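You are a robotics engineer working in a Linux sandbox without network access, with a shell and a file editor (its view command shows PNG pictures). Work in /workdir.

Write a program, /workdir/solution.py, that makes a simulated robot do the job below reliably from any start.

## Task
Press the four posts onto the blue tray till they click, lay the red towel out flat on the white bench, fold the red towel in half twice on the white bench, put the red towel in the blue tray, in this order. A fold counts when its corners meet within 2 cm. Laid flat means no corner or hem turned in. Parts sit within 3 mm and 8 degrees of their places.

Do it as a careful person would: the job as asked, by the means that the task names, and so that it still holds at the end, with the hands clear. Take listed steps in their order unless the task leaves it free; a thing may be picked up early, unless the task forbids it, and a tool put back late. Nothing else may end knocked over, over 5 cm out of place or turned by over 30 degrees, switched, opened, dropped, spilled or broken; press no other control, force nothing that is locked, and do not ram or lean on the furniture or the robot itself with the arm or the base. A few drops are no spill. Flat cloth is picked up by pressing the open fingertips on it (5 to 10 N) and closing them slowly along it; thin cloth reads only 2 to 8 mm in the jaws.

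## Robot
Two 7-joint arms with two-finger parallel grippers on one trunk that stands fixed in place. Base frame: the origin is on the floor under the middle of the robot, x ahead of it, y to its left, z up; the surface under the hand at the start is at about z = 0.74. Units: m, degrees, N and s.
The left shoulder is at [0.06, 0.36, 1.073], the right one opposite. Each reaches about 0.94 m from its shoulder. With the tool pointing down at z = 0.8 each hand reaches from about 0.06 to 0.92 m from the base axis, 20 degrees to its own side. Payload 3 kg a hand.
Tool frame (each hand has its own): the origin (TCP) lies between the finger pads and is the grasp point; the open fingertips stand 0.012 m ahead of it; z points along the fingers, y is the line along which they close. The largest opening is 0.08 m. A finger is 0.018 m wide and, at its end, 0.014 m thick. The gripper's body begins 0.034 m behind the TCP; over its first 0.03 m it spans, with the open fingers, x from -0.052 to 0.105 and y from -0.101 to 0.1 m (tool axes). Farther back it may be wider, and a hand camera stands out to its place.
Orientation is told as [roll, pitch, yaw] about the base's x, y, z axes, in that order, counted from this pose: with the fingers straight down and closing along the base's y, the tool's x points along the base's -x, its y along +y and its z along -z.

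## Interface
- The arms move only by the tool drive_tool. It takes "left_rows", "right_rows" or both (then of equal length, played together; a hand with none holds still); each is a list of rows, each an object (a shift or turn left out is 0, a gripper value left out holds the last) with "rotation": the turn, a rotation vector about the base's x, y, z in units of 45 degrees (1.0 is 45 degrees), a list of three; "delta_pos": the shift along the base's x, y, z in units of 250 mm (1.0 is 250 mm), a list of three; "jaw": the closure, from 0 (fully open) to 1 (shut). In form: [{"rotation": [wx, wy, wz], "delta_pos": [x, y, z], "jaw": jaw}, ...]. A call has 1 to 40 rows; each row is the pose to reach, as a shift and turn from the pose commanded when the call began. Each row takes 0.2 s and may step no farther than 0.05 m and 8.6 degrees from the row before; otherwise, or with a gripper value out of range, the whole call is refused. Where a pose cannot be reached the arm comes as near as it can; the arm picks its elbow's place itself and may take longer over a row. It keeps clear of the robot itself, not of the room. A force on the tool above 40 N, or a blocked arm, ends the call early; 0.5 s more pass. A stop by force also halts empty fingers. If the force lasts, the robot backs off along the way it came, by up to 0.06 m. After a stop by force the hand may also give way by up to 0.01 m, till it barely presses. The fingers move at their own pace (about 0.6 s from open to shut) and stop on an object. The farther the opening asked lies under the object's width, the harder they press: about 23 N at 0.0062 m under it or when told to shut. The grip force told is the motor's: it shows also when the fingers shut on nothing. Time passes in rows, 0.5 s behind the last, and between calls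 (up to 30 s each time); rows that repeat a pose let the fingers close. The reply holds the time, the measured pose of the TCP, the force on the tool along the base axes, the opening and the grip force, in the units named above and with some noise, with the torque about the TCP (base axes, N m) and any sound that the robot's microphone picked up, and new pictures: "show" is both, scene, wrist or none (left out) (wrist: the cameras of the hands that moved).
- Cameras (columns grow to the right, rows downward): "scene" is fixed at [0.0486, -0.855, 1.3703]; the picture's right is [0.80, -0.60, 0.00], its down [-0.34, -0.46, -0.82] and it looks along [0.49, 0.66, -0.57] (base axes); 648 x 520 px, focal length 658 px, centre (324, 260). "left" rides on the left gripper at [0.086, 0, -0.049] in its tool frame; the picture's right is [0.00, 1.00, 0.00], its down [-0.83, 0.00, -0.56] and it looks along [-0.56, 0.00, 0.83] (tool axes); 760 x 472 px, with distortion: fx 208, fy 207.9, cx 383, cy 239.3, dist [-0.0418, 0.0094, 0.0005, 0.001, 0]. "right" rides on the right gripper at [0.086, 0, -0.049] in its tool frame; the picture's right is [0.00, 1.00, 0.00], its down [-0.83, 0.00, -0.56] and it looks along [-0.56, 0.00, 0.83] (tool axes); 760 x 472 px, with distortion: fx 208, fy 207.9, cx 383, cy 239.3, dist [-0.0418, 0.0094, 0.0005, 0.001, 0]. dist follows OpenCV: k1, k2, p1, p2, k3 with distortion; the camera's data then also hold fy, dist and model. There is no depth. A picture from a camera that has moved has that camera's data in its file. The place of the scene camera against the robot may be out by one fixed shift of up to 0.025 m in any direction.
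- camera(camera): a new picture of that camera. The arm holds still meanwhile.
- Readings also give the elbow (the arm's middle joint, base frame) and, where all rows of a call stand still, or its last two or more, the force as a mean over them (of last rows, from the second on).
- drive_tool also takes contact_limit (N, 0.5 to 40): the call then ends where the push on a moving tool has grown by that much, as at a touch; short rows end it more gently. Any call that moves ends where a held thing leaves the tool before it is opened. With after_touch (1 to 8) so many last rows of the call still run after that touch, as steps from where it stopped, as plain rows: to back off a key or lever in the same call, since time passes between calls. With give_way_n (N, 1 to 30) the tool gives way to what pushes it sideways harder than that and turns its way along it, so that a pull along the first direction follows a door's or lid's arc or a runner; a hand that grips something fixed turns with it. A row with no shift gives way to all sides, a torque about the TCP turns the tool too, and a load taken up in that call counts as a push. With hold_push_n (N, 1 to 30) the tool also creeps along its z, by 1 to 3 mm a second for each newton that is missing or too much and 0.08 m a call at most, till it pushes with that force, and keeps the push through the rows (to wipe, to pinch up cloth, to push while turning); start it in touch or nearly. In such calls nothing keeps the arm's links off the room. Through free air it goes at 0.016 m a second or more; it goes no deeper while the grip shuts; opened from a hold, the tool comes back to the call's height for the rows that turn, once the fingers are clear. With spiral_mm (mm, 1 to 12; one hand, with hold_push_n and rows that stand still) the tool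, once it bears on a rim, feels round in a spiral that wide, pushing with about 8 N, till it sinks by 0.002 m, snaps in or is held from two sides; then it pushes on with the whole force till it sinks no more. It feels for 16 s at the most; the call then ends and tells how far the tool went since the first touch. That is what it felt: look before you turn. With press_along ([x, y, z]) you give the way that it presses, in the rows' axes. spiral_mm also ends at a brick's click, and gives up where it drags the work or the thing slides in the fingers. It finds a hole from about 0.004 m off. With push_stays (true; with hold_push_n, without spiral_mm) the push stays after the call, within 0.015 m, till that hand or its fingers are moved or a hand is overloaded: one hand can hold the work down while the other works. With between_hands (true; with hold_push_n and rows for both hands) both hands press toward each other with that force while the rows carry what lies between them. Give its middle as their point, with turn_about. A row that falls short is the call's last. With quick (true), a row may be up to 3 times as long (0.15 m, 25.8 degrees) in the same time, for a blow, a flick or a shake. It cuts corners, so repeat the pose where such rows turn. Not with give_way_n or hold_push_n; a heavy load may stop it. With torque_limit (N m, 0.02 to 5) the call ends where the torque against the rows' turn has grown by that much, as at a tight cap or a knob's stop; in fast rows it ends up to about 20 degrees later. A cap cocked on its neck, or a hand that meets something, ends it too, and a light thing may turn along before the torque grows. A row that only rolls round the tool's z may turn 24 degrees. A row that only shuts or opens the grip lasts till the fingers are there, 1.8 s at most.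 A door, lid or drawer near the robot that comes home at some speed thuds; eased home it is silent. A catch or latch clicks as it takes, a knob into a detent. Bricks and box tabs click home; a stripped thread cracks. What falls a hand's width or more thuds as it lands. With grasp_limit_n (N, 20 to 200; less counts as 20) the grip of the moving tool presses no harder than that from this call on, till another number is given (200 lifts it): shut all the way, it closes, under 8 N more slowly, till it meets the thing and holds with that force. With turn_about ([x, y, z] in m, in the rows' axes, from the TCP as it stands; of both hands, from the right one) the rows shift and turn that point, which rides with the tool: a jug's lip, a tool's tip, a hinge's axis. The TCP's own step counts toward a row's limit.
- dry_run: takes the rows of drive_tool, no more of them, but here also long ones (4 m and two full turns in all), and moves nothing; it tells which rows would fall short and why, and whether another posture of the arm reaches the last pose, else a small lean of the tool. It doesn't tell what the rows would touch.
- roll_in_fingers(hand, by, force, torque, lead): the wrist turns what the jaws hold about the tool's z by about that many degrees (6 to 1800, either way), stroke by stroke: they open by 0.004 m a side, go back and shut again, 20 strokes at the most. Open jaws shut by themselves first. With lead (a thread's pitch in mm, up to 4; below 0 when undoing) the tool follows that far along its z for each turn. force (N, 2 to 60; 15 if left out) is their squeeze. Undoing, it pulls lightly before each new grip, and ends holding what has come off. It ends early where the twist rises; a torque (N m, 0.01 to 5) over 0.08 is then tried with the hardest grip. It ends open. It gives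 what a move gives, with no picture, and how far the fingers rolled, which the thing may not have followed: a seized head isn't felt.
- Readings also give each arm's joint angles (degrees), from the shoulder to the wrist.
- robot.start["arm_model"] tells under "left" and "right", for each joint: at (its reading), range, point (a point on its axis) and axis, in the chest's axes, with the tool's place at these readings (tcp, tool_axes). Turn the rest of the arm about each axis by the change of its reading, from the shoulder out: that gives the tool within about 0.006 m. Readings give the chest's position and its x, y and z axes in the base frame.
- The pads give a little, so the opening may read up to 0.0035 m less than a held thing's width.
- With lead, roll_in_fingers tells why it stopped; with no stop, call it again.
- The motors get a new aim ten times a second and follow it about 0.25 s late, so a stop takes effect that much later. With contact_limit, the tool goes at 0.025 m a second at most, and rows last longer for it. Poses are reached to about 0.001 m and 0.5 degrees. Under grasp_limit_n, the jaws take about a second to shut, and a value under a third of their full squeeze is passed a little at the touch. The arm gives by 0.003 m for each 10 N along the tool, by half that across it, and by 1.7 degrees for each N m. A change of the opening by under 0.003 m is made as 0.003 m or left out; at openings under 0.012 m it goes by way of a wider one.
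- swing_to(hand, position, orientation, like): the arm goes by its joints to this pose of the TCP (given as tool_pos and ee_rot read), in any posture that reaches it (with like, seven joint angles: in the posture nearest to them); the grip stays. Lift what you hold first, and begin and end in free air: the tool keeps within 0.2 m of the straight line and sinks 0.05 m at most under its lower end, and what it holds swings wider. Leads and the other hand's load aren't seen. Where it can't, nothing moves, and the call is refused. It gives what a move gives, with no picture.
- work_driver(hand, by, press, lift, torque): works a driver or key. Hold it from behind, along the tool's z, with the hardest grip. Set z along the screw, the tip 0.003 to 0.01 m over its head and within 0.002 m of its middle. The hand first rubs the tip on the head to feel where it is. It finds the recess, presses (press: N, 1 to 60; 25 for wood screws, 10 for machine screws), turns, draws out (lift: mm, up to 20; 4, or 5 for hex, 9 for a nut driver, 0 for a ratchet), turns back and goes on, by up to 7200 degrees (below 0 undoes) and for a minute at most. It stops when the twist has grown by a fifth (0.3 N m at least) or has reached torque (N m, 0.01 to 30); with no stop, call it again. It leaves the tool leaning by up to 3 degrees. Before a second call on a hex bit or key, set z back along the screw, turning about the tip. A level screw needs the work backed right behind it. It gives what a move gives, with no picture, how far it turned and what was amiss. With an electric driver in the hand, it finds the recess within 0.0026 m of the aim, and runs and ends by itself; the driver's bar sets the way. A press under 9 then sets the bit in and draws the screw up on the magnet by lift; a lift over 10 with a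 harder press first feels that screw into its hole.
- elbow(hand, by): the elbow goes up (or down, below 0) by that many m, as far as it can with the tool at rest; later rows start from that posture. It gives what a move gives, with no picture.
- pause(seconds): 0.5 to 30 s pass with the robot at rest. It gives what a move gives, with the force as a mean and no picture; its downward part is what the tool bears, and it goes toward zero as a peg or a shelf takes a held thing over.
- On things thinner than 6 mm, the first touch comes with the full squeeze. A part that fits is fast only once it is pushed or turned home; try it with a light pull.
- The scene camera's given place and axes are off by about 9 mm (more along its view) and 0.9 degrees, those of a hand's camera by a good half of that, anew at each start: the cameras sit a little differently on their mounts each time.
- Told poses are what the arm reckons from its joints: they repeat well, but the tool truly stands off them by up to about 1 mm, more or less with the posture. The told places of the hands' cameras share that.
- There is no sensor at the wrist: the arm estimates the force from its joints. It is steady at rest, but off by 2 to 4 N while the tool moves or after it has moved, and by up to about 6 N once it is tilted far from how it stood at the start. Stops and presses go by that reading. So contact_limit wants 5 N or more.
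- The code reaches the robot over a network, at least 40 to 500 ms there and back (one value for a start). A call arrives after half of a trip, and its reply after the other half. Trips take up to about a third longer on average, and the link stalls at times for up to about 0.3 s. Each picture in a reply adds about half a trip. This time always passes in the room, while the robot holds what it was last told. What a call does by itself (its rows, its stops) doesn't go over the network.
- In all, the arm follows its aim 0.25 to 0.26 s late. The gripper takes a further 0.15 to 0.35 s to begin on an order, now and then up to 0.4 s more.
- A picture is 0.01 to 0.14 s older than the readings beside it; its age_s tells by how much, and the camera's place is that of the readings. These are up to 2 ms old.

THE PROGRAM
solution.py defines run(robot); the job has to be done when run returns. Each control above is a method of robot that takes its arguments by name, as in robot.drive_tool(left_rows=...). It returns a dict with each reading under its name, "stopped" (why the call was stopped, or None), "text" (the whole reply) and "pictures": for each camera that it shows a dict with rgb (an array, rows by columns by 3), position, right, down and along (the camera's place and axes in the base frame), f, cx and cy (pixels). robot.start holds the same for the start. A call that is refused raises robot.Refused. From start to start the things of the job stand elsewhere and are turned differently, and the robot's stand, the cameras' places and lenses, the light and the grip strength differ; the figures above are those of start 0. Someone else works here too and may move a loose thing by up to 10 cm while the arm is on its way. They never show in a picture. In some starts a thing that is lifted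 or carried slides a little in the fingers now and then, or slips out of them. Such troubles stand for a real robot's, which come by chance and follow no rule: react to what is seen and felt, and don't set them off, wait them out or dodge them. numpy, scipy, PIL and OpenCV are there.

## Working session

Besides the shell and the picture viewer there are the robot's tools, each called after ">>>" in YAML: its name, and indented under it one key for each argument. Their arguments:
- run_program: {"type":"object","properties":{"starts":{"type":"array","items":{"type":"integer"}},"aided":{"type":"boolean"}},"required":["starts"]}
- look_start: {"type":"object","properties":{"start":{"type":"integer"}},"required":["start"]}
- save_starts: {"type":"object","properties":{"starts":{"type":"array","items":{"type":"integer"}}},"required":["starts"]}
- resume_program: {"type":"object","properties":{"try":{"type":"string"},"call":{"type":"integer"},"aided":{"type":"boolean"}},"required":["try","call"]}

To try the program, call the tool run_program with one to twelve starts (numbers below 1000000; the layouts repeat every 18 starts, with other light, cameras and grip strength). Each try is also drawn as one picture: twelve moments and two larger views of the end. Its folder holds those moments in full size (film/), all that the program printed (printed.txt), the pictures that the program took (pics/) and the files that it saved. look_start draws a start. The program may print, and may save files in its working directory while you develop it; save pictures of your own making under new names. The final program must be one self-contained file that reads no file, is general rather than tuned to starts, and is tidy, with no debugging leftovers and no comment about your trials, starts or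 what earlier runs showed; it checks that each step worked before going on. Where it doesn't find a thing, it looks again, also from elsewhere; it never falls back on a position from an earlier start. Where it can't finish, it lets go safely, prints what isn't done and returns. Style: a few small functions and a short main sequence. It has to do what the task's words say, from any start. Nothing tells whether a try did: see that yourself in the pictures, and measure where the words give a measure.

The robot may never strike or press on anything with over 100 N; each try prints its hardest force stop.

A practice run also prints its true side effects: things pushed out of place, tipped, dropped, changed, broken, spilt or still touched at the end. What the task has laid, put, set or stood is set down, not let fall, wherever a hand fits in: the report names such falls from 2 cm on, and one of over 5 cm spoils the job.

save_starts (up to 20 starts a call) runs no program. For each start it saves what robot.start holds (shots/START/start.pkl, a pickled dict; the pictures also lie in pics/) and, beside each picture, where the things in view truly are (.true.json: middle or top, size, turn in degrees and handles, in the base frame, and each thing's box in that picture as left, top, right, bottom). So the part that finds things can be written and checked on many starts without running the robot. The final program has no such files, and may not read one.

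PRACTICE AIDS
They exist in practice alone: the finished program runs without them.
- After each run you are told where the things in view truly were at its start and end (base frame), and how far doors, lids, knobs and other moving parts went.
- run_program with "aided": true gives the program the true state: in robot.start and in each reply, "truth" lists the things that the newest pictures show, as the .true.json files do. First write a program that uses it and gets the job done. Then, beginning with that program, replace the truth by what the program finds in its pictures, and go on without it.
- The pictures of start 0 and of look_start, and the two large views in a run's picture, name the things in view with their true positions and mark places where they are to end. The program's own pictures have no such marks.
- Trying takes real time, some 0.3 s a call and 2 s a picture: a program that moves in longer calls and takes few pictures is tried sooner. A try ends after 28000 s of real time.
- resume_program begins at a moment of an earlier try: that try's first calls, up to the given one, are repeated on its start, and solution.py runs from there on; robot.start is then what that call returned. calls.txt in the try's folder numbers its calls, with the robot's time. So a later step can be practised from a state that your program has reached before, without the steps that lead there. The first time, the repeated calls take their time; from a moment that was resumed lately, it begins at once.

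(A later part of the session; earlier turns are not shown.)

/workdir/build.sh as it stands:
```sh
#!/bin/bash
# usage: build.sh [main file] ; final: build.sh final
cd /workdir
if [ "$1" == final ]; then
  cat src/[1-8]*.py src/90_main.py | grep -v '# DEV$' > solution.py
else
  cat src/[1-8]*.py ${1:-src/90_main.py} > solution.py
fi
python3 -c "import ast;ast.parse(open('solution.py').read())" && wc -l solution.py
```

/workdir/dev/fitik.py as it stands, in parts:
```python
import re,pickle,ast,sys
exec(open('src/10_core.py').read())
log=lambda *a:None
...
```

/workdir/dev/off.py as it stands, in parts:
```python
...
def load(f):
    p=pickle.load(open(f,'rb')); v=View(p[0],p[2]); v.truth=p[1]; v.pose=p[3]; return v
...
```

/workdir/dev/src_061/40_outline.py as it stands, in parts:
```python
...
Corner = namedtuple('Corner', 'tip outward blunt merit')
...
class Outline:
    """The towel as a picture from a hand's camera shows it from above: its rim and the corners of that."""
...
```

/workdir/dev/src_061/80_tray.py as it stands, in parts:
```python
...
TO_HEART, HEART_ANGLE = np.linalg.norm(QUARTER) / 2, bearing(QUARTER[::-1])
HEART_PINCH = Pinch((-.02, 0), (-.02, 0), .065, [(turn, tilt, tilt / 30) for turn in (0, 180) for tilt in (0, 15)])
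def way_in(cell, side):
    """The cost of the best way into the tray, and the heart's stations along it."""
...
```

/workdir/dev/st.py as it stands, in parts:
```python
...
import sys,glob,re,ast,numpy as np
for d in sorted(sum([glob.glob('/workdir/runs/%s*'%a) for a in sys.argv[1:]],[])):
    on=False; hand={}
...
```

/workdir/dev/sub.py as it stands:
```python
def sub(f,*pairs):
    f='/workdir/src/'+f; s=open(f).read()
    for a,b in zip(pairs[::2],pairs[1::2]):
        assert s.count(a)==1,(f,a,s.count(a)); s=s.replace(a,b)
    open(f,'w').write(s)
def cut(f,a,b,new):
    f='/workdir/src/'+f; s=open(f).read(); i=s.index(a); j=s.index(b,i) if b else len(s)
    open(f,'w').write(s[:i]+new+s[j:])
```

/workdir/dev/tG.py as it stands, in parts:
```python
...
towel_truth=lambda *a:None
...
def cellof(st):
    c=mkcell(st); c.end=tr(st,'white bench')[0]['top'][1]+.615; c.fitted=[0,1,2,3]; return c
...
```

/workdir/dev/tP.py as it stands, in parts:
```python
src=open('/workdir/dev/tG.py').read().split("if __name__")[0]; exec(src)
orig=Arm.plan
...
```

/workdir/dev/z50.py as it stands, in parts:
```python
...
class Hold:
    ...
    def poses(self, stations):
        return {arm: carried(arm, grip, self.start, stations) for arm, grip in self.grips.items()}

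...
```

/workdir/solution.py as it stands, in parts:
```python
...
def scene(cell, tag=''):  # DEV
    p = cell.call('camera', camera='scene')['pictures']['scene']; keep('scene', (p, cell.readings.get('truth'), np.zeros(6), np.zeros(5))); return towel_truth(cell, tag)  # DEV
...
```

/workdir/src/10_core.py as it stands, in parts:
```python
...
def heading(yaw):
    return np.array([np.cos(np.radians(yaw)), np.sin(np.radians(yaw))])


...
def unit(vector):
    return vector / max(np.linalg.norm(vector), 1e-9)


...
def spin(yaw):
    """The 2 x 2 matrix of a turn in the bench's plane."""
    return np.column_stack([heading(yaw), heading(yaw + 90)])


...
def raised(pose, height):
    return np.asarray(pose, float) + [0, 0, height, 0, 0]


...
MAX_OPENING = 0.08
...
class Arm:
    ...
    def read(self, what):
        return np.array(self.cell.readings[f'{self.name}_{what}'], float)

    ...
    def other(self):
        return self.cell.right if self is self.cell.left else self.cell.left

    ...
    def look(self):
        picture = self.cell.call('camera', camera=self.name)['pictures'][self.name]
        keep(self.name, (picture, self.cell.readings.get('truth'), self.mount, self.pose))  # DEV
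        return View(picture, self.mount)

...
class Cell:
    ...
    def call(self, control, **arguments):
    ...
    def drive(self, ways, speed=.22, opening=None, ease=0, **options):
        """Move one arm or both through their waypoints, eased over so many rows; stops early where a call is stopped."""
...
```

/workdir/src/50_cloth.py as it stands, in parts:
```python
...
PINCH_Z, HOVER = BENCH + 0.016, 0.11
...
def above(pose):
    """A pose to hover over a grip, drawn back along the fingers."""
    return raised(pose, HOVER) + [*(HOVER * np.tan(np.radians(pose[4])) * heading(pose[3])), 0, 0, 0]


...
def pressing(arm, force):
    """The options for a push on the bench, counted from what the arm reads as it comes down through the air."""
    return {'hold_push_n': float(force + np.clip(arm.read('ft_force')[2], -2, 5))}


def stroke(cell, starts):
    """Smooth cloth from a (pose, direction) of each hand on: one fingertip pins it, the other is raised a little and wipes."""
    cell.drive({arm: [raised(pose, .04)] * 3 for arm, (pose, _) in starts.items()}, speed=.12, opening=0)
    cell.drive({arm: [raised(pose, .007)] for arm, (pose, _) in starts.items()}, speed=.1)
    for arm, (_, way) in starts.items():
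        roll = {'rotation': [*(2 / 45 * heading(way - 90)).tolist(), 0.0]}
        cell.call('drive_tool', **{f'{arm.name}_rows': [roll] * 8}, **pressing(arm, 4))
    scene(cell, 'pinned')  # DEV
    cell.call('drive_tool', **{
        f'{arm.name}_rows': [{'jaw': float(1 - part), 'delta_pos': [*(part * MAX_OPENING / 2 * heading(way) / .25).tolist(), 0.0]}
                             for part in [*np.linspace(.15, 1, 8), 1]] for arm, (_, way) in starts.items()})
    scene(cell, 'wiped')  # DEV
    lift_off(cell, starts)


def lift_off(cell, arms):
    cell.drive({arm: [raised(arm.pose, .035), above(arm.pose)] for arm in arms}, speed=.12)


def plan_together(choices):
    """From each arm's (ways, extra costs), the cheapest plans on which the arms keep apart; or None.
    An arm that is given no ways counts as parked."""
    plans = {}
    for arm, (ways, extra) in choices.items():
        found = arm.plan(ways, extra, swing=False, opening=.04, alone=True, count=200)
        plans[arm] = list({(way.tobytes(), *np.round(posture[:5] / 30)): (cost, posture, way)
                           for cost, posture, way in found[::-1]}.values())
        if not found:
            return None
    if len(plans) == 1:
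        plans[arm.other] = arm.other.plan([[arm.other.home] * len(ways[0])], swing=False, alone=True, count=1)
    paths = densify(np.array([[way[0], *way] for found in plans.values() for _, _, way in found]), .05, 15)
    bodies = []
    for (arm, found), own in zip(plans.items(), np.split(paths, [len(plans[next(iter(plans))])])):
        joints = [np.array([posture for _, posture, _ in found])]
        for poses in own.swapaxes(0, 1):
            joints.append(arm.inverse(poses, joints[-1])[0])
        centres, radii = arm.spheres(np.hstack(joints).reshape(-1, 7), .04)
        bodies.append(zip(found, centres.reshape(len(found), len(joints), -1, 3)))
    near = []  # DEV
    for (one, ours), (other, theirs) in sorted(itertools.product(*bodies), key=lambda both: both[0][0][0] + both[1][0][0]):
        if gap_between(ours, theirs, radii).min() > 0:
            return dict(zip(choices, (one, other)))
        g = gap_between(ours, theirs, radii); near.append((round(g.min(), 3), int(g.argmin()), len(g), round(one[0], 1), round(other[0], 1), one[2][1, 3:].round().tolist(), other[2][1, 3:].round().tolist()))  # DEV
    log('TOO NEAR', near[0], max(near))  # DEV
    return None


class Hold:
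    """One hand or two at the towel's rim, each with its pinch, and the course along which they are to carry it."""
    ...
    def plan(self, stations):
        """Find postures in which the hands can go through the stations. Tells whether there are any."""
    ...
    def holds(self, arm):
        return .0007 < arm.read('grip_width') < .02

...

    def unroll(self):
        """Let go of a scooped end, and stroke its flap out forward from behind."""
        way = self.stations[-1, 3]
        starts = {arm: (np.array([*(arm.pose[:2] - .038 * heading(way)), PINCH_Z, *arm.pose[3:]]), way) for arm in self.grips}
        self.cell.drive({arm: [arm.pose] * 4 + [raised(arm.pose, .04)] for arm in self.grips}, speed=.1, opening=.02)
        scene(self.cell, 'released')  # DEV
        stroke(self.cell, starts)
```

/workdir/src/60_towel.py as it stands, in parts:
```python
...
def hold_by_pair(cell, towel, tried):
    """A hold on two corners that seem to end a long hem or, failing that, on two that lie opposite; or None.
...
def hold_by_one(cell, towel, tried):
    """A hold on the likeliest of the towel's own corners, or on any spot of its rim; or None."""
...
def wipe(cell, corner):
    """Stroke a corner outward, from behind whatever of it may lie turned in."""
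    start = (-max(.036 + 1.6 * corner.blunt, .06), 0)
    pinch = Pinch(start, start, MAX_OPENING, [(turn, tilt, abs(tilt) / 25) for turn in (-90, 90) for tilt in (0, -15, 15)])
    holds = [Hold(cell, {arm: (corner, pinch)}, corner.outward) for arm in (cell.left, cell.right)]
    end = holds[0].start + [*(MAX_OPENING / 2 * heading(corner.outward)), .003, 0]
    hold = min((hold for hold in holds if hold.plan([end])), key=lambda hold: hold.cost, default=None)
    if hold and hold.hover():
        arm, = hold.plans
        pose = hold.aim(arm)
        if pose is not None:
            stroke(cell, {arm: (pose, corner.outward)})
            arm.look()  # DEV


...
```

View /workdir/v/a.png

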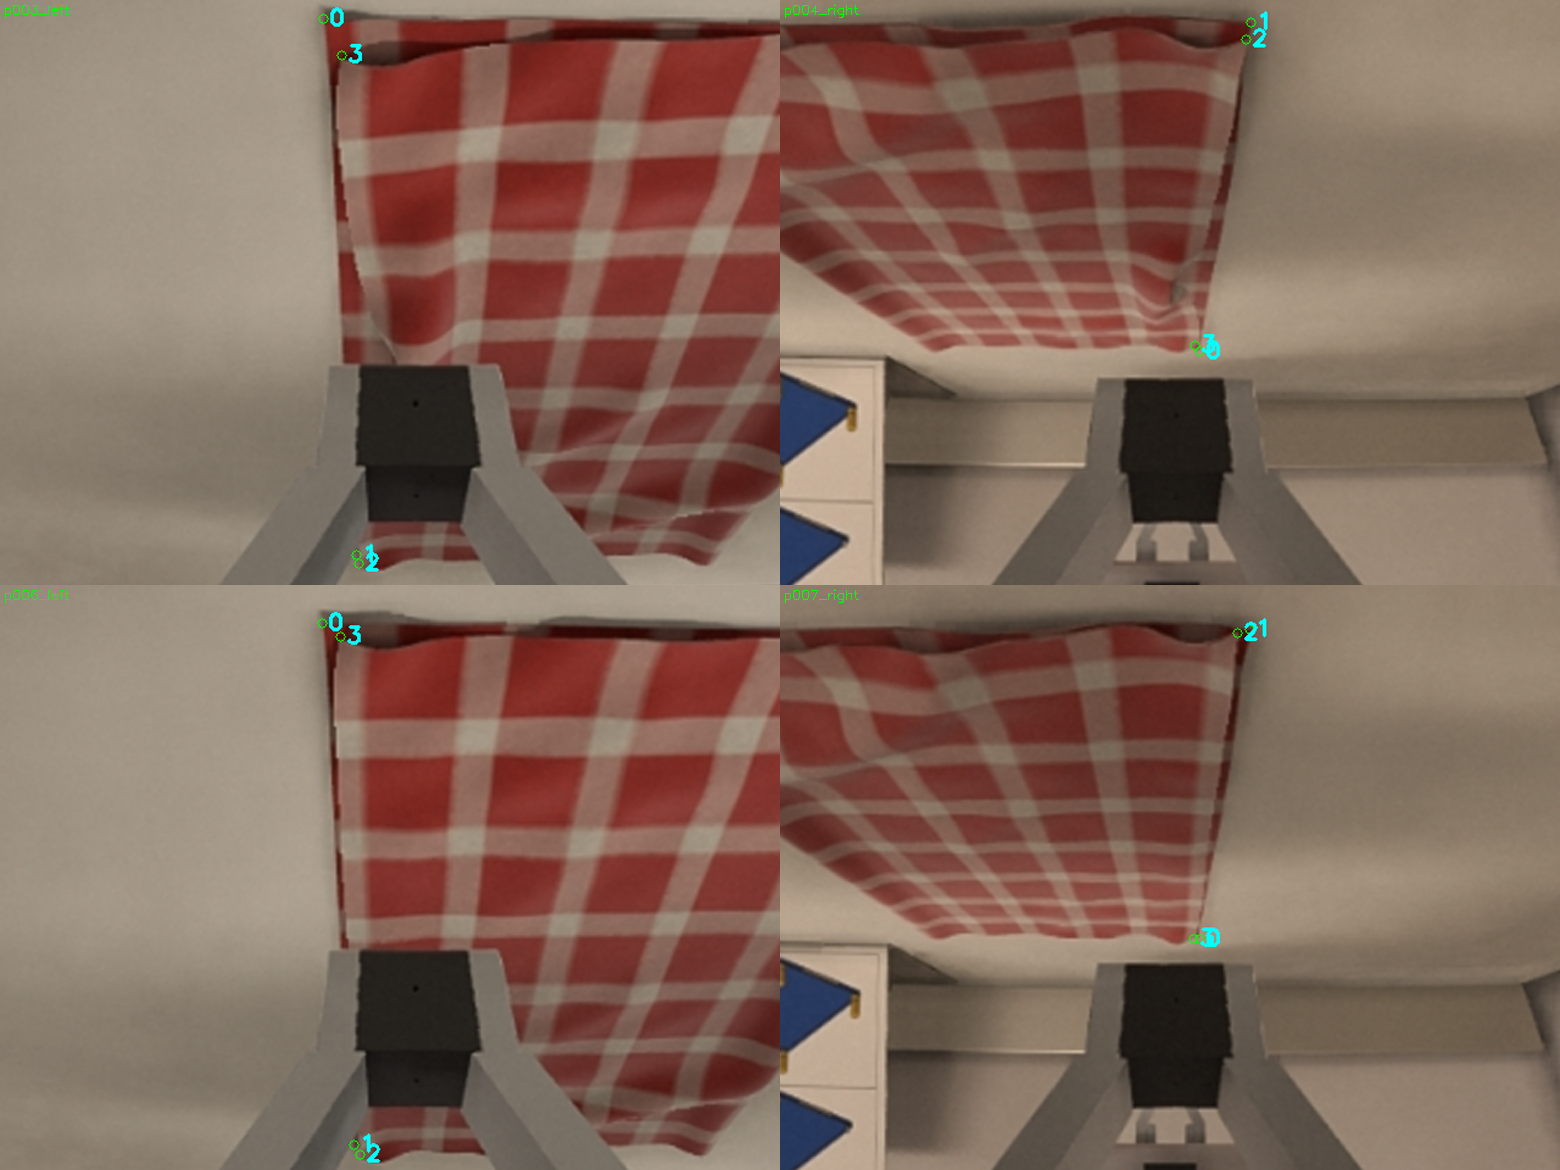

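```bash
cd /workdir; python3 - <<'E'
exec(open('/workdir/dev/sub.py').read())
cut('50_cloth.py','def stroke(cell, starts):','def lift_off','''def touch(cell, poses, leans):
    """Set the shut fingertips down on the cloth, each hand rolled by a small rotation vector."""
    cell.drive({arm: [raised(arm.pose, max(pose[2] + .03 - arm.pose[2], 0)), *[raised(pose, .03)] * 3, raised(pose, .007)]
                for arm, pose in poses.items()}, speed=.12, opening=0)
    for arm in poses:
        cell.call('drive_tool', **{f'{arm.name}_rows': [{'rotation': [*(leans[arm] / 45).tolist(), 0.0]}] * 7}, **pressing(arm, 4))


def stroke(cell, poses, way):
    """Smooth cloth in a direction: one fingertip of each hand pins it, the other is raised a little and wipes."""
    touch(cell, poses, dict.fromkeys(poses, 2 * heading(way - 90)))
    rows = [{'jaw': float(1 - part), 'delta_pos': [*(part * MAX_OPENING / 2 * heading(way) / .25).tolist(), 0.0]}
            for part in [*np.linspace(.15, 1, 8), 1]]
    cell.call('drive_tool', **{f'{arm.name}_rows': rows for arm in poses})
    cell.drive({arm: [raised(arm.pose, .025)] for arm in poses}, speed=.12)


''')
sub('50_cloth.py','''def touch(cell, poses, leans):
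    """Set the shut fingertips down on the cloth, each hand rolled by a small rotation vector."""
    cell.drive({arm: [raised(arm.pose, max(pose[2] + .03 - arm.pose[2], 0)), *[raised(pose, .03)] * 3, raised(pose, .007)]
                for arm, pose in poses.items()}, speed=.12, opening=0)
    for arm in poses:
        cell.call('drive_tool', **{f'{arm.name}_rows': [{'rotation': [*(leans[arm] / 45).tolist(), 0.0]}] * 7}, **pressing(arm, 4))
''','''def touch(cell, poses, roll=np.zeros(2)):
    """Press the shut fingertips on the cloth, rolling the hands by a small, level rotation vector."""
    cell.drive({arm: [raised(pose, .035)] * 3 + [raised(pose, .007)] for arm, pose in poses.items()}, speed=.12, opening=0)
    for arm in poses:
        cell.call('drive_tool', **{f'{arm.name}_rows': [{'rotation': [*(roll / 45).tolist(), 0.0]}] * 7}, **pressing(arm, 4))
''','dict.fromkeys(poses, 2 * heading(way - 90))','2 * heading(way - 90)',
'''    cell.drive({arm: [raised(arm.pose, .025)] for arm in poses}, speed=.12)
''','''    cell.drive({arm: [raised(arm.pose, .035)] for arm in poses}, speed=.12)
''')
cut('50_cloth.py','    def unroll(self):',None,'''    def unroll(self):
        """Let go of a scooped end, stroke its flap out forward from behind, and draw the hem taut between two fingertips."""
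        cell, way = self.cell, self.stations[-1, 3]
        ahead, roots = np.r_[heading(way), 0, 0, 0], {arm: raised(arm.pose, PINCH_Z - arm.pose[2]) for arm in self.grips}
        outward = {arm: np.r_[unit((roots[arm] - roots[arm.other])[:2]), 0, 0, 0] for arm in roots}
        cell.drive({arm: [arm.pose] * 4 + [raised(arm.pose, .04)] for arm in roots}, speed=.1, opening=.02)
        scene(cell, 'released')  # DEV
        stroke(cell, {arm: root - .038 * ahead for arm, root in roots.items()}, way)
        for a in roots: a.look()  # DEV
        towel_truth(cell, 'wiped')  # DEV
        touch(cell, {arm: root + .018 * ahead - .014 * outward[arm] for arm, root in roots.items()})
        cell.drive({arm: [arm.pose + .016 * outward[arm]] * 2 for arm in roots}, speed=.025)
        lift_off(cell, roots)


''')
sub('60_towel.py','''            stroke(cell, {arm: (pose, corner.outward)})
''','''            stroke(cell, {arm: pose}, corner.outward)
            lift_off(cell, [arm])
''')
sub('50_cloth.py','''    cell.drive({arm: [raised(arm.pose, .035), above(arm.pose)] for arm in arms}, speed=.12)''',
'''    cell.drive({arm: [raised(arm.pose, .035), above(raised(arm.pose, min(PINCH_Z + .01 - arm.pose[2], 0)))] for arm in arms}, speed=.12)''')
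sub('10_core.py','[4300]','[3000]')
E
sed -n '/def lift_off/,/^def plan_tog/p' src/50_cloth.py; grep -n "lift_off" src/*.py; ./build.sh; python3 -m pyflakes solution.py 2>/dev/null | head; sed -n 1,25p dev/tG.py
```

```text
def lift_off(cell, arms):
    cell.drive({arm: [raised(arm.pose, .035), above(raised(arm.pose, min(PINCH_Z + .01 - arm.pose[2], 0)))] for arm in arms}, speed=.12)


def plan_together(choices):
src/50_cloth.py:79:def lift_off(cell, arms):
src/50_cloth.py:229:            lift_off(self.cell, arms)
src/50_cloth.py:243:        lift_off(cell, roots)
src/60_towel.py:153:            lift_off(cell, [arm])
src/90_main.py:40:        lift_off(arm.cell, [arm])
1641 solution.py
exec(open('/workdir/dev/off.py').read())
towel_truth=lambda *a:None
class Fake(Outline):
    def __init__(s,mid,facing,size):
        s.middle=np.array(mid); sg=np.array([(1,-1),(1,1),(-1,1),(-1,-1)])
        s.corners=[Corner(mid+spin(facing)@(g*size[::-1]/2),facing+bearing(g),0,1) for g in sg]
        s.rim=np.array([c.tip for c in s.corners]); s.area=np.prod(size)
def cellof(st):
    c=mkcell(st); c.end=tr(st,'white bench')[0]['top'][1]+.615; c.fitted=[0,1,2,3]; return c
def room(c,t,size,f):
    rim=t.middle+(SQUARE*size[::-1])@spin(f).T
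    return min(c.beside_tray(rim).min()-.02,c.before_leaflet(rim,BENCH).min()-.01,rim[:,0].min()-c.front+.0)
if __name__=='__main__':
  size=eval(sys.argv[1])
  for st in map(int,sys.argv[2:]):
    c=cellof(st); t0=time.time(); print('layout',st,c.front,c.tray)
    for f in range(-180,180,30):
        out=[]
        for x in c.front+np.array([.16,.22,.28]):
            for y in c.tray[1]+np.array([.33,.41,.49,.57]):
                t=Fake(np.array([x,y]),f,size)
                if room(c,t,size,f)<0: out.append('  x '); continue
                h=hold_by_end(c,t.corners[:2],size[1]); out.append('%4.1f'%h.cost if h else '  . ')
            out.append('|')
        print('%4d'%f,' '.join(out))
```

```bash
cd /workdir; python3 - <<'E'
exec(open('/workdir/dev/sub.py').read())
sub('50_cloth.py','above(raised(arm.pose, min(PINCH_Z + .01 - arm.pose[2], 0)))]','above(arm.pose)]',
'''    cell.drive({arm: [raised(arm.pose, .035)] for arm in poses}, speed=.12)
''','',
'''        for a in roots: a.look()  # DEV
        towel_truth(cell, 'wiped')  # DEV
''','''        cell.drive({arm: [raised(arm.pose, .035)] for arm in roots}, speed=.12)
        scene(cell, 'wiped')  # DEV
''')
sub('50_cloth.py','''    if len(plans) == 1:
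        plans[arm.other] = arm.other.plan([[arm.other.home] * len(ways[0])], swing=False, alone=True, count=1)
''','''    if len(plans) == 1:
        plans[arm.other] = arm.other.plan([[arm.other.home] * len(ways[0])], swing=False, alone=True, count=1)
''')
E
./build.sh; cat > dev/tR.py <<'E'
__name__='x'; exec(open('/workdir/dev/tG.py').read())
for st,f in ((0,'061_start18/p025_left'),(0,'061_start18/p023_left'),(0,'061_start18/p021_left'),(13,'061_start31/p022_left')):
    c=cellof(st); fs=glob.glob('/workdir/runs/'+f[:-5]+'*'); v=load(fs[0]); t=Outline(c,v); t0=time.time()
    h=hold_by_one(c,t,[]); print(st,[a.name for a in h.plans],h.start,h.stations[-1],h.cost,time.time()-t0)
    h=hold_by_pair(c,t,[]); print('  pair',h and (h.start,h.stations[-1],h.cost))
# parked arm must not bar the way into the tray
for st in range(18):
    c=cellof(st); out=[]
    for side in (1,-1):
        cost,S=way_in(c,side); outward=S[0,3]+side*HEART_ANGLE-side*45
        heart=Corner(S[0,:2],outward,0,1); holds=[Hold(c,{a:(heart,HEART_PINCH)},S[0,3]) for a in (c.right,c.left)]
        S2=np.array([holds[0].start+[0,0,.012,0],*(S[1:]+[*(spin(outward)@HEART_PINCH.shut),0,0])])
        out.append((round(cost,1),[round(h.cost,1) if h.plan(S2) else None for h in holds]))
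    print(st,str(out).replace('np.float64',''))
E
python3 dev/tR.py
```

```text
1640 solution.py
0 ['left'] [  0.5344  -0.1306   0.     -95.973 ] [  0.505  -0.146   0.003 -90.   ] 0.7639544299089884 0.5180537700653076
  pair None
0 ['left'] [   0.391    -0.1254    0.     -115.3147] [  0.505  -0.146   0.003 -90.   ] 0.8411008845385122 0.5013270378112793
  pair None
0 ['left'] [  0.3716   0.017    0.     163.0354] [  0.505  -0.146   0.003 270.   ] 0.8785080323203687 0.5193393230438232
  pair None
13 ['left'] [  0.5721   0.1558   0.     -37.3122] [  0.505  -0.034   0.003 -90.   ] 0.12759329069249592 0.5411624908447266
  pair None
0 [(0.0, [(0.2), None]), (0.0, [(0.3), None])]
1 [(0.0, [(0.0), None]), (0.0, [(0.0), None])]
2 [(0.0, [(0.0), None]), (0.0, [(0.0), None])]
3 [(0.0, [(0.3), None]), (0.0, [(0.3), None])]
4 [(1.0, [(0.5), None]), (1.0, [(0.5), None])]
5 [(0.0, [(1.5), None]), (0.0, [(2.6), None])]
6 [(1.2, [(1.0), None]), ((2.9), [(1.0), None])]
7 [(0.0, [(0.0), None]), (0.0, [(0.0), None])]
8 [(0.0, [(0.0), None]), (0.0, [(0.0), None])]
9 [(1.0, [(1.4), None]), ((7.0), [None, None])]
10 [((0.7), [(0.1), None]), ((5.4), [(0.5), None])]
11 [(1.0, [(0.5), None]), ((1.1), [(0.4), None])]
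12 [(0.0, [(0.0), None]), (0.0, [(0.0), None])]
13 [((0.3), [(1.0), None]), ((0.7), [(1.1), None])]
14 [(1.0, [(0.5), None]), (1.2, [(0.4), None])]
15 [((2.7), [(0.5), None]), ((0.4), [(0.0), None])]
16 [((3.2), [(0.5), None]), (1.0, [(0.5), None])]
17 [(0.0, [(0.1), None]), (0.0, [(0.1), None])]
```

>>> run_program:
  starts: [19,23,26,30,35,36,135,46,49,47,50,43]
  aided: true

```text
start 19: the program ran to its end; ended at 694 s after 327 calls; force stops 8, the hardest at 40 N; side effects: none; picture: runs/065_start19/film.png
truly, at the start (base frame, m): blue tray middle [0.63, -0.227, 0.755], turned 88.0 degrees; yellow post middle [0.491, 0.0, 0.75], turned -133.0 degrees; yellow post middle [0.749, 0.073, 0.75], turned 139.0 degrees; yellow post middle [0.622, 0.064, 0.75], turned -41.0 degrees; yellow post middle [0.4, -0.058, 0.75], turned 81.0 degrees; red towel middle [0.621, 0.287, 0.761], its own corners [[0.538, 0.173, 0.741], [0.605, 0.211, 0.742], [0.756, 0.262, 0.741], [0.588, 0.446, 0.741]], 24% lying open; white bench top [0.693, 0.17, 0.74], turned 90.0 degrees; towel tray top [0.63, -0.227, 0.745], turned 88.0 degrees; leaflet middle [0.914, -0.182, 0.873], turned -89.0 degrees
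truly, at the end (base frame, m): blue tray middle [0.631, -0.226, 0.755], turned 88.0 degrees; yellow post middle [0.788, -0.117, 0.784], turned -140.0 degrees; yellow post middle [0.474, -0.336, 0.784], turned 69.0 degrees; yellow post middle [0.48, -0.108, 0.784], turned 122.0 degrees; yellow post middle [0.782, -0.345, 0.784], turned 139.0 degrees; red towel middle [0.644, -0.228, 0.749], its own corners [[0.767, -0.15, 0.76], [0.77, -0.151, 0.746], [0.765, -0.144, 0.747], [0.768, -0.146, 0.762]], 26% lying open; white bench top [0.693, 0.17, 0.74], turned 90.0 degrees; towel tray top [0.631, -0.226, 0.745], turned 88.0 degrees

start 23: the program ran to its end; ended at 691 s after 339 calls; force stops 0; side effects: none; picture: runs/065_start23/film.png
truly, at the start (base frame, m): blue tray middle [0.454, -0.268, 0.755], turned 75.0 degrees; yellow post middle [0.294, -0.047, 0.75], turned -87.0 degrees; yellow post middle [0.441, 0.065, 0.75], turned 165.0 degrees; yellow post middle [0.35, -0.025, 0.75], turned 113.0 degrees; yellow post middle [0.556, -0.015, 0.75], turned -32.0 degrees; red towel middle [0.464, 0.183, 0.762], its own corners [[0.369, 0.116, 0.741], [0.396, 0.18, 0.741], [0.481, 0.158, 0.79], [0.476, 0.283, 0.741]], 20% lying open; white bench top [0.593, 0.17, 0.74], turned 90.0 degrees; towel tray top [0.454, -0.268, 0.745], turned 75.0 degrees; leaflet middle [0.812, -0.201, 0.873], turned -89.0 degrees
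truly, at the end (base frame, m): blue tray middle [0.455, -0.267, 0.755], turned 74.0 degrees; yellow post middle [0.338, -0.115, 0.784], turned 141.0 degrees; yellow post middle [0.634, -0.199, 0.784], turned -111.0 degrees; yellow post middle [0.275, -0.334, 0.784], turned -6.0 degrees; yellow post middle [0.572, -0.419, 0.784], turned 111.0 degrees; red towel middle [0.435, -0.269, 0.751], its own corners [[0.536, -0.165, 0.773], [0.542, -0.186, 0.764], [0.457, -0.325, 0.746], [0.553, -0.171, 0.764]], 26% lying open; white bench top [0.593, 0.17, 0.74], turned 90.0 degrees; towel tray top [0.455, -0.267, 0.745], turned 74.0 degrees; red flush cap middle [0.395, -0.62, 0.748], turned -90.0 degrees; blue jet middle [0.465, -0.63, 0.749], turned -90.0 degrees; blue jet middle [0.525, -0.63, 0.749], turned -90.0 degrees
Not done: the towel does not lie wholly in the tray

start 26: the program ran to its end; ended at 558 s after 290 calls; force stops 2, the hardest at 40 N; side effects: none; picture: runs/065_start26/film.png
truly, at the start (base frame, m): blue tray middle [0.63, -0.268, 0.755], turned -87.0 degrees; yellow post middle [0.567, -0.056, 0.75], turned -40.0 degrees; yellow post middle [0.452, 0.025, 0.75], turned 173.0 degrees; yellow post middle [0.64, -0.088, 0.75], turned -175.0 degrees; yellow post middle [0.62, 0.029, 0.75], turned 61.0 degrees; red towel middle [0.635, 0.197, 0.762], its own corners [[0.561, 0.083, 0.741], [0.584, 0.184, 0.741], [0.635, 0.203, 0.806], [0.564, 0.303, 0.741]], 20% lying open; white bench top [0.693, 0.17, 0.74], turned 90.0 degrees; towel tray top [0.63, -0.268, 0.745], turned -87.0 degrees; leaflet middle [0.919, -0.168, 0.873], turned -91.0 degrees
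truly, at the end (base frame, m): blue tray middle [0.632, -0.267, 0.755], turned -87.0 degrees; yellow post middle [0.485, -0.39, 0.784], turned 69.0 degrees; yellow post middle [0.779, -0.144, 0.784], turned 168.0 degrees; yellow post middle [0.793, -0.371, 0.784], turned 148.0 degrees; yellow post middle [0.472, -0.162, 0.784], turned 109.0 degrees; red towel middle [0.636, -0.269, 0.751], its own corners [[0.519, -0.187, 0.758], [0.511, -0.202, 0.749], [0.489, -0.201, 0.746], [0.541, -0.288, 0.754]], 26% lying open; white bench top [0.693, 0.17, 0.74], turned 90.0 degrees; towel tray top [0.632, -0.267, 0.745], turned -87.0 degrees; red flush cap middle [0.495, -0.62, 0.748], turned -90.0 degrees

start 30: the program ran to its end; ended at 827 s after 386 calls; force stops 2, the hardest at 40 N; side effects: drying towel is still touched; picture: runs/065_start30/film.png
truly, at the start (base frame, m): blue tray middle [0.601, -0.223, 0.755], turned 99.0 degrees; yellow post middle [0.628, 0.1, 0.75], turned -159.0 degrees; yellow post middle [0.579, 0.047, 0.75], turned -14.0 degrees; yellow post middle [0.712, 0.062, 0.75], turned -7.0 degrees; yellow post middle [0.546, -0.011, 0.75], turned 1.0 degrees; red towel middle [0.591, 0.232, 0.76], its own corners [[0.498, 0.133, 0.741], [0.557, 0.194, 0.742], [0.589, 0.224, 0.79], [0.543, 0.315, 0.741]], 20% lying open; white bench top [0.693, 0.17, 0.74], turned 90.0 degrees; towel tray top [0.601, -0.223, 0.745], turned 99.0 degrees; leaflet middle [0.898, -0.166, 0.873], turned -89.0 degrees
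truly, at the end (base frame, m): blue tray middle [0.603, -0.22, 0.755], turned 99.0 degrees; yellow post middle [0.433, -0.131, 0.784], turned 101.0 degrees; yellow post middle [0.772, -0.31, 0.784], turned 129.0 degrees; yellow post middle [0.468, -0.356, 0.784], turned 63.0 degrees; yellow post middle [0.738, -0.084, 0.784], turned 140.0 degrees; red towel middle [0.553, 0.186, 0.744], its own corners [[0.414, 0.345, 0.741], [0.744, 0.253, 0.757], [0.74, 0.272, 0.755], [0.412, 0.317, 0.743]], 48% lying open; white bench top [0.693, 0.17, 0.74], turned 90.0 degrees; towel tray top [0.603, -0.22, 0.745], turned 99.0 degrees; leaflet middle [0.898, -0.166, 0.873], turned -89.0 degrees
FAILED
FAILED
FAILED

start 35: the program ran to its end; ended at 749 s after 325 calls; force stops 10, the hardest at 40 N; side effects: none; picture: runs/065_start35/film.png
truly, at the start (base frame, m): blue tray middle [0.525, -0.329, 0.755], turned -99.0 degrees; yellow post middle [0.552, -0.054, 0.75], turned 24.0 degrees; yellow post middle [0.387, 0.091, 0.75], turned -174.0 degrees; yellow post middle [0.415, -0.041, 0.75], turned -151.0 degrees; yellow post middle [0.512, -0.117, 0.75], turned 5.0 degrees; red towel middle [0.622, 0.195, 0.76], its own corners [[0.515, 0.097, 0.741], [0.583, 0.152, 0.741], [0.638, 0.227, 0.779], [0.589, 0.356, 0.741]], 24% lying open; white bench top [0.643, 0.12, 0.74], turned 90.0 degrees; towel tray top [0.525, -0.329, 0.745], turned -99.0 degrees; leaflet middle [0.877, -0.241, 0.873], turned -89.0 degrees
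truly, at the end (base frame, m): blue tray middle [0.527, -0.328, 0.755], turned -99.0 degrees; yellow post middle [0.393, -0.191, 0.784], turned 41.0 degrees; yellow post middle [0.661, -0.465, 0.784], turned -101.0 degrees; yellow post middle [0.357, -0.417, 0.784], turned 41.0 degrees; yellow post middle [0.697, -0.239, 0.784], turned 101.0 degrees; red towel middle [0.548, 0.144, 0.742], its own corners [[0.418, 0.409, 0.741], [0.721, 0.373, 0.741], [0.682, -0.133, 0.741], [0.368, -0.067, 0.76]], 92% lying open; white bench top [0.643, 0.12, 0.74], turned 90.0 degrees; towel tray top [0.527, -0.328, 0.745], turned -99.0 degrees; red flush cap middle [0.445, -0.67, 0.748], turned -90.0 degrees; blue jet middle [0.515, -0.68, 0.749], turned -90.0 degrees
FAILED
FAILED

start 36: the program ran to its end; ended at 836 s after 358 calls; force stops 8, the hardest at 40 N; side effects: drying towel is still touched; picture: runs/065_start36/film.png
truly, at the start (base frame, m): blue tray middle [0.511, -0.421, 0.755], turned -81.0 degrees; yellow post middle [0.457, -0.068, 0.75], turned -92.0 degrees; yellow post middle [0.501, -0.177, 0.75], turned 47.0 degrees; yellow post middle [0.424, -0.186, 0.75], turned 113.0 degrees; yellow post middle [0.339, -0.104, 0.75], turned 32.0 degrees; red towel middle [0.508, 0.036, 0.758], its own corners [[0.378, -0.022, 0.741], [0.45, 0.011, 0.741], [0.53, -0.005, 0.776], [0.538, 0.159, 0.741]], 22% lying open; white bench top [0.593, 0.02, 0.74], turned 90.0 degrees; towel tray top [0.511, -0.421, 0.745], turned -81.0 degrees; leaflet middle [0.819, -0.322, 0.873], turned -88.0 degrees
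truly, at the end (base frame, m): blue tray middle [0.512, -0.421, 0.755], turned -81.0 degrees; yellow post middle [0.646, -0.283, 0.784], turned 101.0 degrees; yellow post middle [0.683, -0.508, 0.784], turned 129.0 degrees; yellow post middle [0.342, -0.333, 0.784], turned 52.0 degrees; yellow post middle [0.379, -0.558, 0.784], turned 59.0 degrees; red towel middle [0.504, 0.072, 0.743], its own corners [[0.713, 0.109, 0.741], [0.388, 0.247, 0.75], [0.394, 0.26, 0.741], [0.715, 0.106, 0.741]], 48% lying open; white bench top [0.593, 0.02, 0.74], turned 90.0 degrees; towel tray top [0.512, -0.421, 0.745], turned -81.0 degrees; leaflet middle [0.821, -0.323, 0.873], turned -88.0 degrees
FAILED
FAILED
FAILED

start 135: the program ran to its end; ended at 694 s after 315 calls; force stops 3, the hardest at 40 N; side effects: none; picture: runs/065_start135/film.png
truly, at the start (base frame, m): blue tray middle [0.524, -0.426, 0.755], turned 154.0 degrees; yellow post middle [0.703, -0.035, 0.75], turned 23.0 degrees; yellow post middle [0.597, -0.113, 0.75], turned 113.0 degrees; yellow post middle [0.515, -0.147, 0.75], turned 94.0 degrees; yellow post middle [0.499, -0.052, 0.75], turned 57.0 degrees; red towel middle [0.589, 0.123, 0.763], its own corners [[0.5, 0.012, 0.741], [0.553, 0.105, 0.741], [0.609, 0.097, 0.798], [0.517, 0.259, 0.741]], 22% lying open; white bench top [0.643, 0.02, 0.74], turned 90.0 degrees; towel tray top [0.524, -0.426, 0.745], turned 154.0 degrees; leaflet middle [0.876, -0.282, 0.873], turned -93.0 degrees
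truly, at the end (base frame, m): blue tray middle [0.525, -0.426, 0.755], turned 154.0 degrees; yellow post middle [0.355, -0.515, 0.784], turned -62.0 degrees; yellow post middle [0.694, -0.337, 0.784], turned 141.0 degrees; yellow post middle [0.56, -0.614, 0.784], turned 55.0 degrees; yellow post middle [0.489, -0.238, 0.784], turned 92.0 degrees; red towel middle [0.527, -0.429, 0.75], its own corners [[0.665, -0.357, 0.746], [0.642, -0.342, 0.765], [0.658, -0.352, 0.754], [0.611, -0.423, 0.749]], 25% lying open; white bench top [0.643, 0.02, 0.74], turned 90.0 degrees; towel tray top [0.525, -0.426, 0.745], turned 154.0 degrees; red flush cap middle [0.445, -0.77, 0.748], turned -90.0 degrees; blue jet middle [0.515, -0.78, 0.749], turned -90.0 degrees

start 46: the program ran to its end; ended at 636 s after 322 calls; force stops 4, the hardest at 40 N; side effects: none; picture: runs/065_start46/film.png
truly, at the start (base frame, m): blue tray middle [0.635, -0.325, 0.755], turned -120.0 degrees; yellow post middle [0.82, 0.027, 0.75], turned 130.0 degrees; yellow post middle [0.695, -0.085, 0.75], turned 34.0 degrees; yellow post middle [0.535, -0.028, 0.75], turned 62.0 degrees; yellow post middle [0.686, -0.01, 0.75], turned -70.0 degrees; red towel middle [0.656, 0.204, 0.761], its own corners [[0.557, 0.113, 0.741], [0.626, 0.17, 0.742], [0.712, 0.145, 0.753], [0.641, 0.353, 0.741]], 20% lying open; white bench top [0.743, 0.12, 0.74], turned 90.0 degrees; towel tray top [0.635, -0.325, 0.745], turned -120.0 degrees
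truly, at the end (base frame, m): blue tray middle [0.636, -0.324, 0.755], turned -120.0 degrees; yellow post middle [0.445, -0.344, 0.784], turned 99.0 degrees; yellow post middle [0.56, -0.147, 0.784], turned -130.0 degrees; yellow post middle [0.826, -0.303, 0.784], turned 161.0 degrees; yellow post middle [0.712, -0.5, 0.784], turned 88.0 degrees; red towel middle [0.634, -0.321, 0.749], its own corners [[0.56, -0.2, 0.763], [0.571, -0.18, 0.746], [0.565, -0.182, 0.748], [0.579, -0.193, 0.765]], 26% lying open; white bench top [0.743, 0.12, 0.74], turned 90.0 degrees; towel tray top [0.636, -0.324, 0.745], turned -120.0 degrees; red flush cap middle [0.545, -0.67, 0.748], turned -90.0 degrees

start 49: the program ran to its end; ended at 822 s after 310 calls; force stops 4, the hardest at 40 N; side effects: drying towel is still touched; picture: runs/065_start49/film.png
truly, at the start (base frame, m): blue tray middle [0.495, -0.339, 0.755], turned -114.0 degrees; yellow post middle [0.541, 0.03, 0.75], turned -85.0 degrees; yellow post middle [0.409, 0.038, 0.75], turned 142.0 degrees; yellow post middle [0.565, -0.059, 0.75], turned -46.0 degrees; yellow post middle [0.31, -0.073, 0.75], turned -167.0 degrees; red towel middle [0.483, 0.178, 0.759], its own corners [[0.405, 0.075, 0.747], [0.455, 0.13, 0.741], [0.505, 0.208, 0.798], [0.448, 0.3, 0.742]], 21% lying open; white bench top [0.593, 0.12, 0.74], turned 90.0 degrees; towel tray top [0.495, -0.339, 0.745], turned -114.0 degrees; leaflet middle [0.819, -0.189, 0.873], turned -88.0 degrees
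truly, at the end (base frame, m): blue tray middle [0.497, -0.337, 0.755], turned -114.0 degrees; yellow post middle [0.591, -0.504, 0.784], turned 99.0 degrees; yellow post middle [0.31, -0.379, 0.784], turned 39.0 degrees; yellow post middle [0.684, -0.295, 0.784], turned 140.0 degrees; yellow post middle [0.402, -0.17, 0.784], turned 90.0 degrees; red towel middle [0.398, 0.297, 0.744], its own corners [[0.441, 0.48, 0.751], [0.484, 0.542, 0.745], [0.571, 0.074, 0.751], [0.331, 0.029, 0.756]], 65% lying open; white bench top [0.593, 0.12, 0.74], turned 90.0 degrees; towel tray top [0.497, -0.337, 0.745], turned -114.0 degrees; leaflet middle [0.819, -0.189, 0.873], turned -88.0 degrees
FAILED
FAILED
FAILED

start 47: the program ran to its end; ended at 816 s after 315 calls; force stops 5, the hardest at 40 N; side effects: drying towel is still touched; picture: runs/065_start47/film.png
truly, at the start (base frame, m): blue tray middle [0.684, -0.304, 0.755], turned -178.0 degrees; yellow post middle [0.562, -0.041, 0.75], turned 43.0 degrees; yellow post middle [0.7, -0.023, 0.75], turned 26.0 degrees; yellow post middle [0.745, 0.115, 0.75], turned 156.0 degrees; yellow post middle [0.492, -0.173, 0.75], turned -40.0 degrees; red towel middle [0.721, 0.25, 0.76], its own corners [[0.612, 0.171, 0.741], [0.696, 0.238, 0.741], [0.738, 0.243, 0.783], [0.706, 0.369, 0.742]], 22% lying open; white bench top [0.743, 0.17, 0.74], turned 90.0 degrees; towel tray top [0.684, -0.304, 0.745], turned -178.0 degrees
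truly, at the end (base frame, m): blue tray middle [0.686, -0.303, 0.755], turned -178.0 degrees; yellow post middle [0.804, -0.454, 0.784], turned 142.0 degrees; yellow post middle [0.576, -0.461, 0.784], turned 66.0 degrees; yellow post middle [0.567, -0.153, 0.784], turned -82.0 degrees; yellow post middle [0.795, -0.146, 0.784], turned 139.0 degrees; red towel middle [0.712, 0.043, 0.745], its own corners [[0.713, 0.196, 0.744], [0.704, 0.188, 0.742], [0.682, 0.184, 0.751], [0.719, 0.191, 0.745]], 27% lying open; white bench top [0.743, 0.17, 0.74], turned 90.0 degrees; towel tray top [0.686, -0.303, 0.745], turned -178.0 degrees; leaflet middle [0.966, -0.129, 0.873], turned -87.0 degrees
FAILED
FAILED

start 50: the program ran to its end; ended at 760 s after 292 calls; force stops 1, the hardest at 40 N; side effects: towel stacker leaflet is still touched; drying towel is still touched; picture: runs/065_start50/film.png
truly, at the start (base frame, m): blue tray middle [0.638, -0.307, 0.755], turned -2.0 degrees; yellow post middle [0.732, -0.09, 0.75], turned 133.0 degrees; yellow post middle [0.465, -0.156, 0.75], turned -123.0 degrees; yellow post middle [0.731, 0.003, 0.75], turned 119.0 degrees; yellow post middle [0.612, 0.016, 0.75], turned 11.0 degrees; red towel middle [0.686, 0.2, 0.761], its own corners [[0.57, 0.097, 0.741], [0.658, 0.143, 0.741], [0.711, 0.193, 0.792], [0.666, 0.348, 0.741]], 23% lying open; white bench top [0.743, 0.12, 0.74], turned 90.0 degrees; towel tray top [0.638, -0.307, 0.745], turned -2.0 degrees; leaflet middle [0.899, -0.174, 0.873], turned -89.0 degrees
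truly, at the end (base frame, m): blue tray middle [0.64, -0.307, 0.755], turned -2.0 degrees; yellow post middle [0.749, -0.465, 0.784], turned -138.0 degrees; yellow post middle [0.521, -0.457, 0.784], turned -143.0 degrees; yellow post middle [0.532, -0.149, 0.784], turned -59.0 degrees; yellow post middle [0.76, -0.157, 0.784], turned 138.0 degrees; red towel middle [0.602, 0.192, 0.741], its own corners [[0.767, 0.449, 0.747], [0.425, 0.435, 0.76], [0.443, -0.072, 0.745], [0.792, -0.045, 0.741]], 97% lying open; white bench top [0.743, 0.12, 0.74], turned 90.0 degrees; towel tray top [0.64, -0.307, 0.745], turned -2.0 degrees; leaflet middle [0.913, -0.176, 0.873], turned -91.0 degrees
FAILED
FAILED

start 43: the program ran to its end; ended at 775 s after 296 calls; force stops 3, the hardest at 40 N; side effects: drying towel is still touched; picture: runs/065_start43/film.png
truly, at the start (base frame, m): blue tray middle [0.714, -0.243, 0.755], turned -88.0 degrees; yellow post middle [0.682, -0.047, 0.75], turned -106.0 degrees; yellow post middle [0.745, 0.084, 0.75], turned -158.0 degrees; yellow post middle [0.592, -0.014, 0.75], turned 162.0 degrees; yellow post middle [0.584, -0.075, 0.75], turned -32.0 degrees; red towel middle [0.757, 0.221, 0.762], its own corners [[0.61, 0.165, 0.741], [0.713, 0.2, 0.741], [0.78, 0.204, 0.788], [0.797, 0.387, 0.741]], 25% lying open; white bench top [0.793, 0.17, 0.74], turned 90.0 degrees; towel tray top [0.714, -0.243, 0.745], turned -88.0 degrees
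truly, at the end (base frame, m): blue tray middle [0.728, -0.24, 0.755], turned -89.0 degrees; yellow post middle [0.571, -0.129, 0.784], turned 139.0 degrees; yellow post middle [0.576, -0.357, 0.784], turned 117.0 degrees; yellow post middle [0.884, -0.35, 0.784], turned -131.0 degrees; yellow post middle [0.879, -0.122, 0.784], turned 160.0 degrees; red towel middle [0.412, 0.197, 1.023], its own corners [[0.417, 0.007, 0.786], [0.4, -0.009, 1.114], [0.397, 0.5, 1.108], [0.39, 0.199, 0.999]], 11% lying open; white bench top [0.793, 0.17, 0.74], turned 90.0 degrees; towel tray top [0.728, -0.24, 0.745], turned -89.0 degrees
FAILED
FAILED
FAILED
```

```bash
cd /workdir; python3 dev/sm.py 065; cat runs/065*/printed.txt
```

```text
065_start135 posts@466 .22 .26 .45 .57 .97 F1 .98 F0 
   flat@1415 [340, 505, 346, 515] z[1, 3, 6, 1] F1@1645 True 03:88/88 12:7/11 
   fold2@2080 True [24, 4, 81, 22, 92, 78] max3d 93 sl sl 
   done@2612 691.0 [27, 8, 85, 18, 86, 85] max3d 88
065_start19 posts@364 .24 .35 .3 miss .37 miss .57 .98 F0 
   flat@1456 [349, 500, 355, 514] z[1, 4, 1, 1] F1@1652 True 03:16/22 12:10/10 
   fold2@2177 True [6, 4, 4, 10, 10, 1] max3d 19 sl sl 
   done@2647 690.4 [3, 6, 4, 8, 5, 3] max3d 16
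065_start23 posts@326 .2 miss .41 miss .58 .86 .95 F2 .96 F0 
   flat@1417 [315, 496, 337, 502] z[1, 6, 1, 13] F1@1641 True 03:13/16 12:17/17 
   fold2@2011 True [24, 281, 13, 264, 18, 282] max3d 282 sl sl sl sl sl
065_start26 posts@303 .2 miss miss .37 .54 miss .97 F0 
   flat@1265 [353, 494, 346, 506] z[1, 8, 2, 1] F1@1493 True 03:13/16 12:16/17 
   fold2@1710 True [73, 82, 16, 18, 78, 84] max3d 84 sl sl 
   done@2216 554.8 [17, 33, 103, 22, 91, 101] max3d 103
065_start30 posts@274 .2 miss .31 miss .57 miss .21 .23 .32 .67 miss .96 sl .95 .95 F3 .95 F2 .97 F2 .98 F2 .98 F0 
   flat@2796 [327, 499, 332, 503] z[1, 21, 4, 13] F1@2972 True 03:27/27 12:25/25
065_start35 posts@273 .24 .48 miss .35 .37 .3 miss .3 .67 .91 F3 .92 F3 .44 .59 miss
065_start36 posts@299 .22 .34 .32 .24 .24 .24 miss .27 .35 .19 .32 .33 .65 miss .94 F3 .94 F0 
   flat@2783 [342, 482, 340, 496] z[15, 1, 1, 1] F1@2978 True 03:3/3 12:14/17
065_start43 posts@242 .25 .39 .6 .45 .58 .47 .33 .48 .58 .59 .52 .4 .59 miss
065_start46 posts@313 .2 .4 .58 .96 F2 .97 F1 .98 F1 .98 F0 
   flat@1247 [353, 513, 337, 512] z[3, 1, 7, 16] F1@1465 True 03:3/3 12:11/11 
   fold2@1672 True [21, 17, 23, 10, 12, 21] max3d 27 sl sl 
   done@2110 633.1 [22, 18, 20, 6, 15, 17] max3d 28
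065_start47 posts@326 .22 .22 .29 .36 .65 miss .26 .3 miss .59 .97 F0 
   flat@2173 [330, 504, 352, 511] z[10, 16, 6, 1] F1@2634 True 03:9/10 12:16/16 
   fold2@2930 True [12, 33, 7, 21, 16, 37] max3d 38 sl
065_start49 posts@350 .21 .39 .49 .27 miss miss miss miss .26 .32 .29 .77 .52 .26 .4 miss .67
065_start50 posts@317 .23 .38 .57 .59 miss .46 .54 .43 .54 .51 .54 .96 F2
Not done: the towel does not lie wholly in the tray
FAILED
FAILED
FAILED
FAILED
FAILED
FAILED
FAILED
FAILED
FAILED
FAILED
FAILED
FAILED
FAILED
FAILED
FAILED
FAILED
FAILED
FAILED
```

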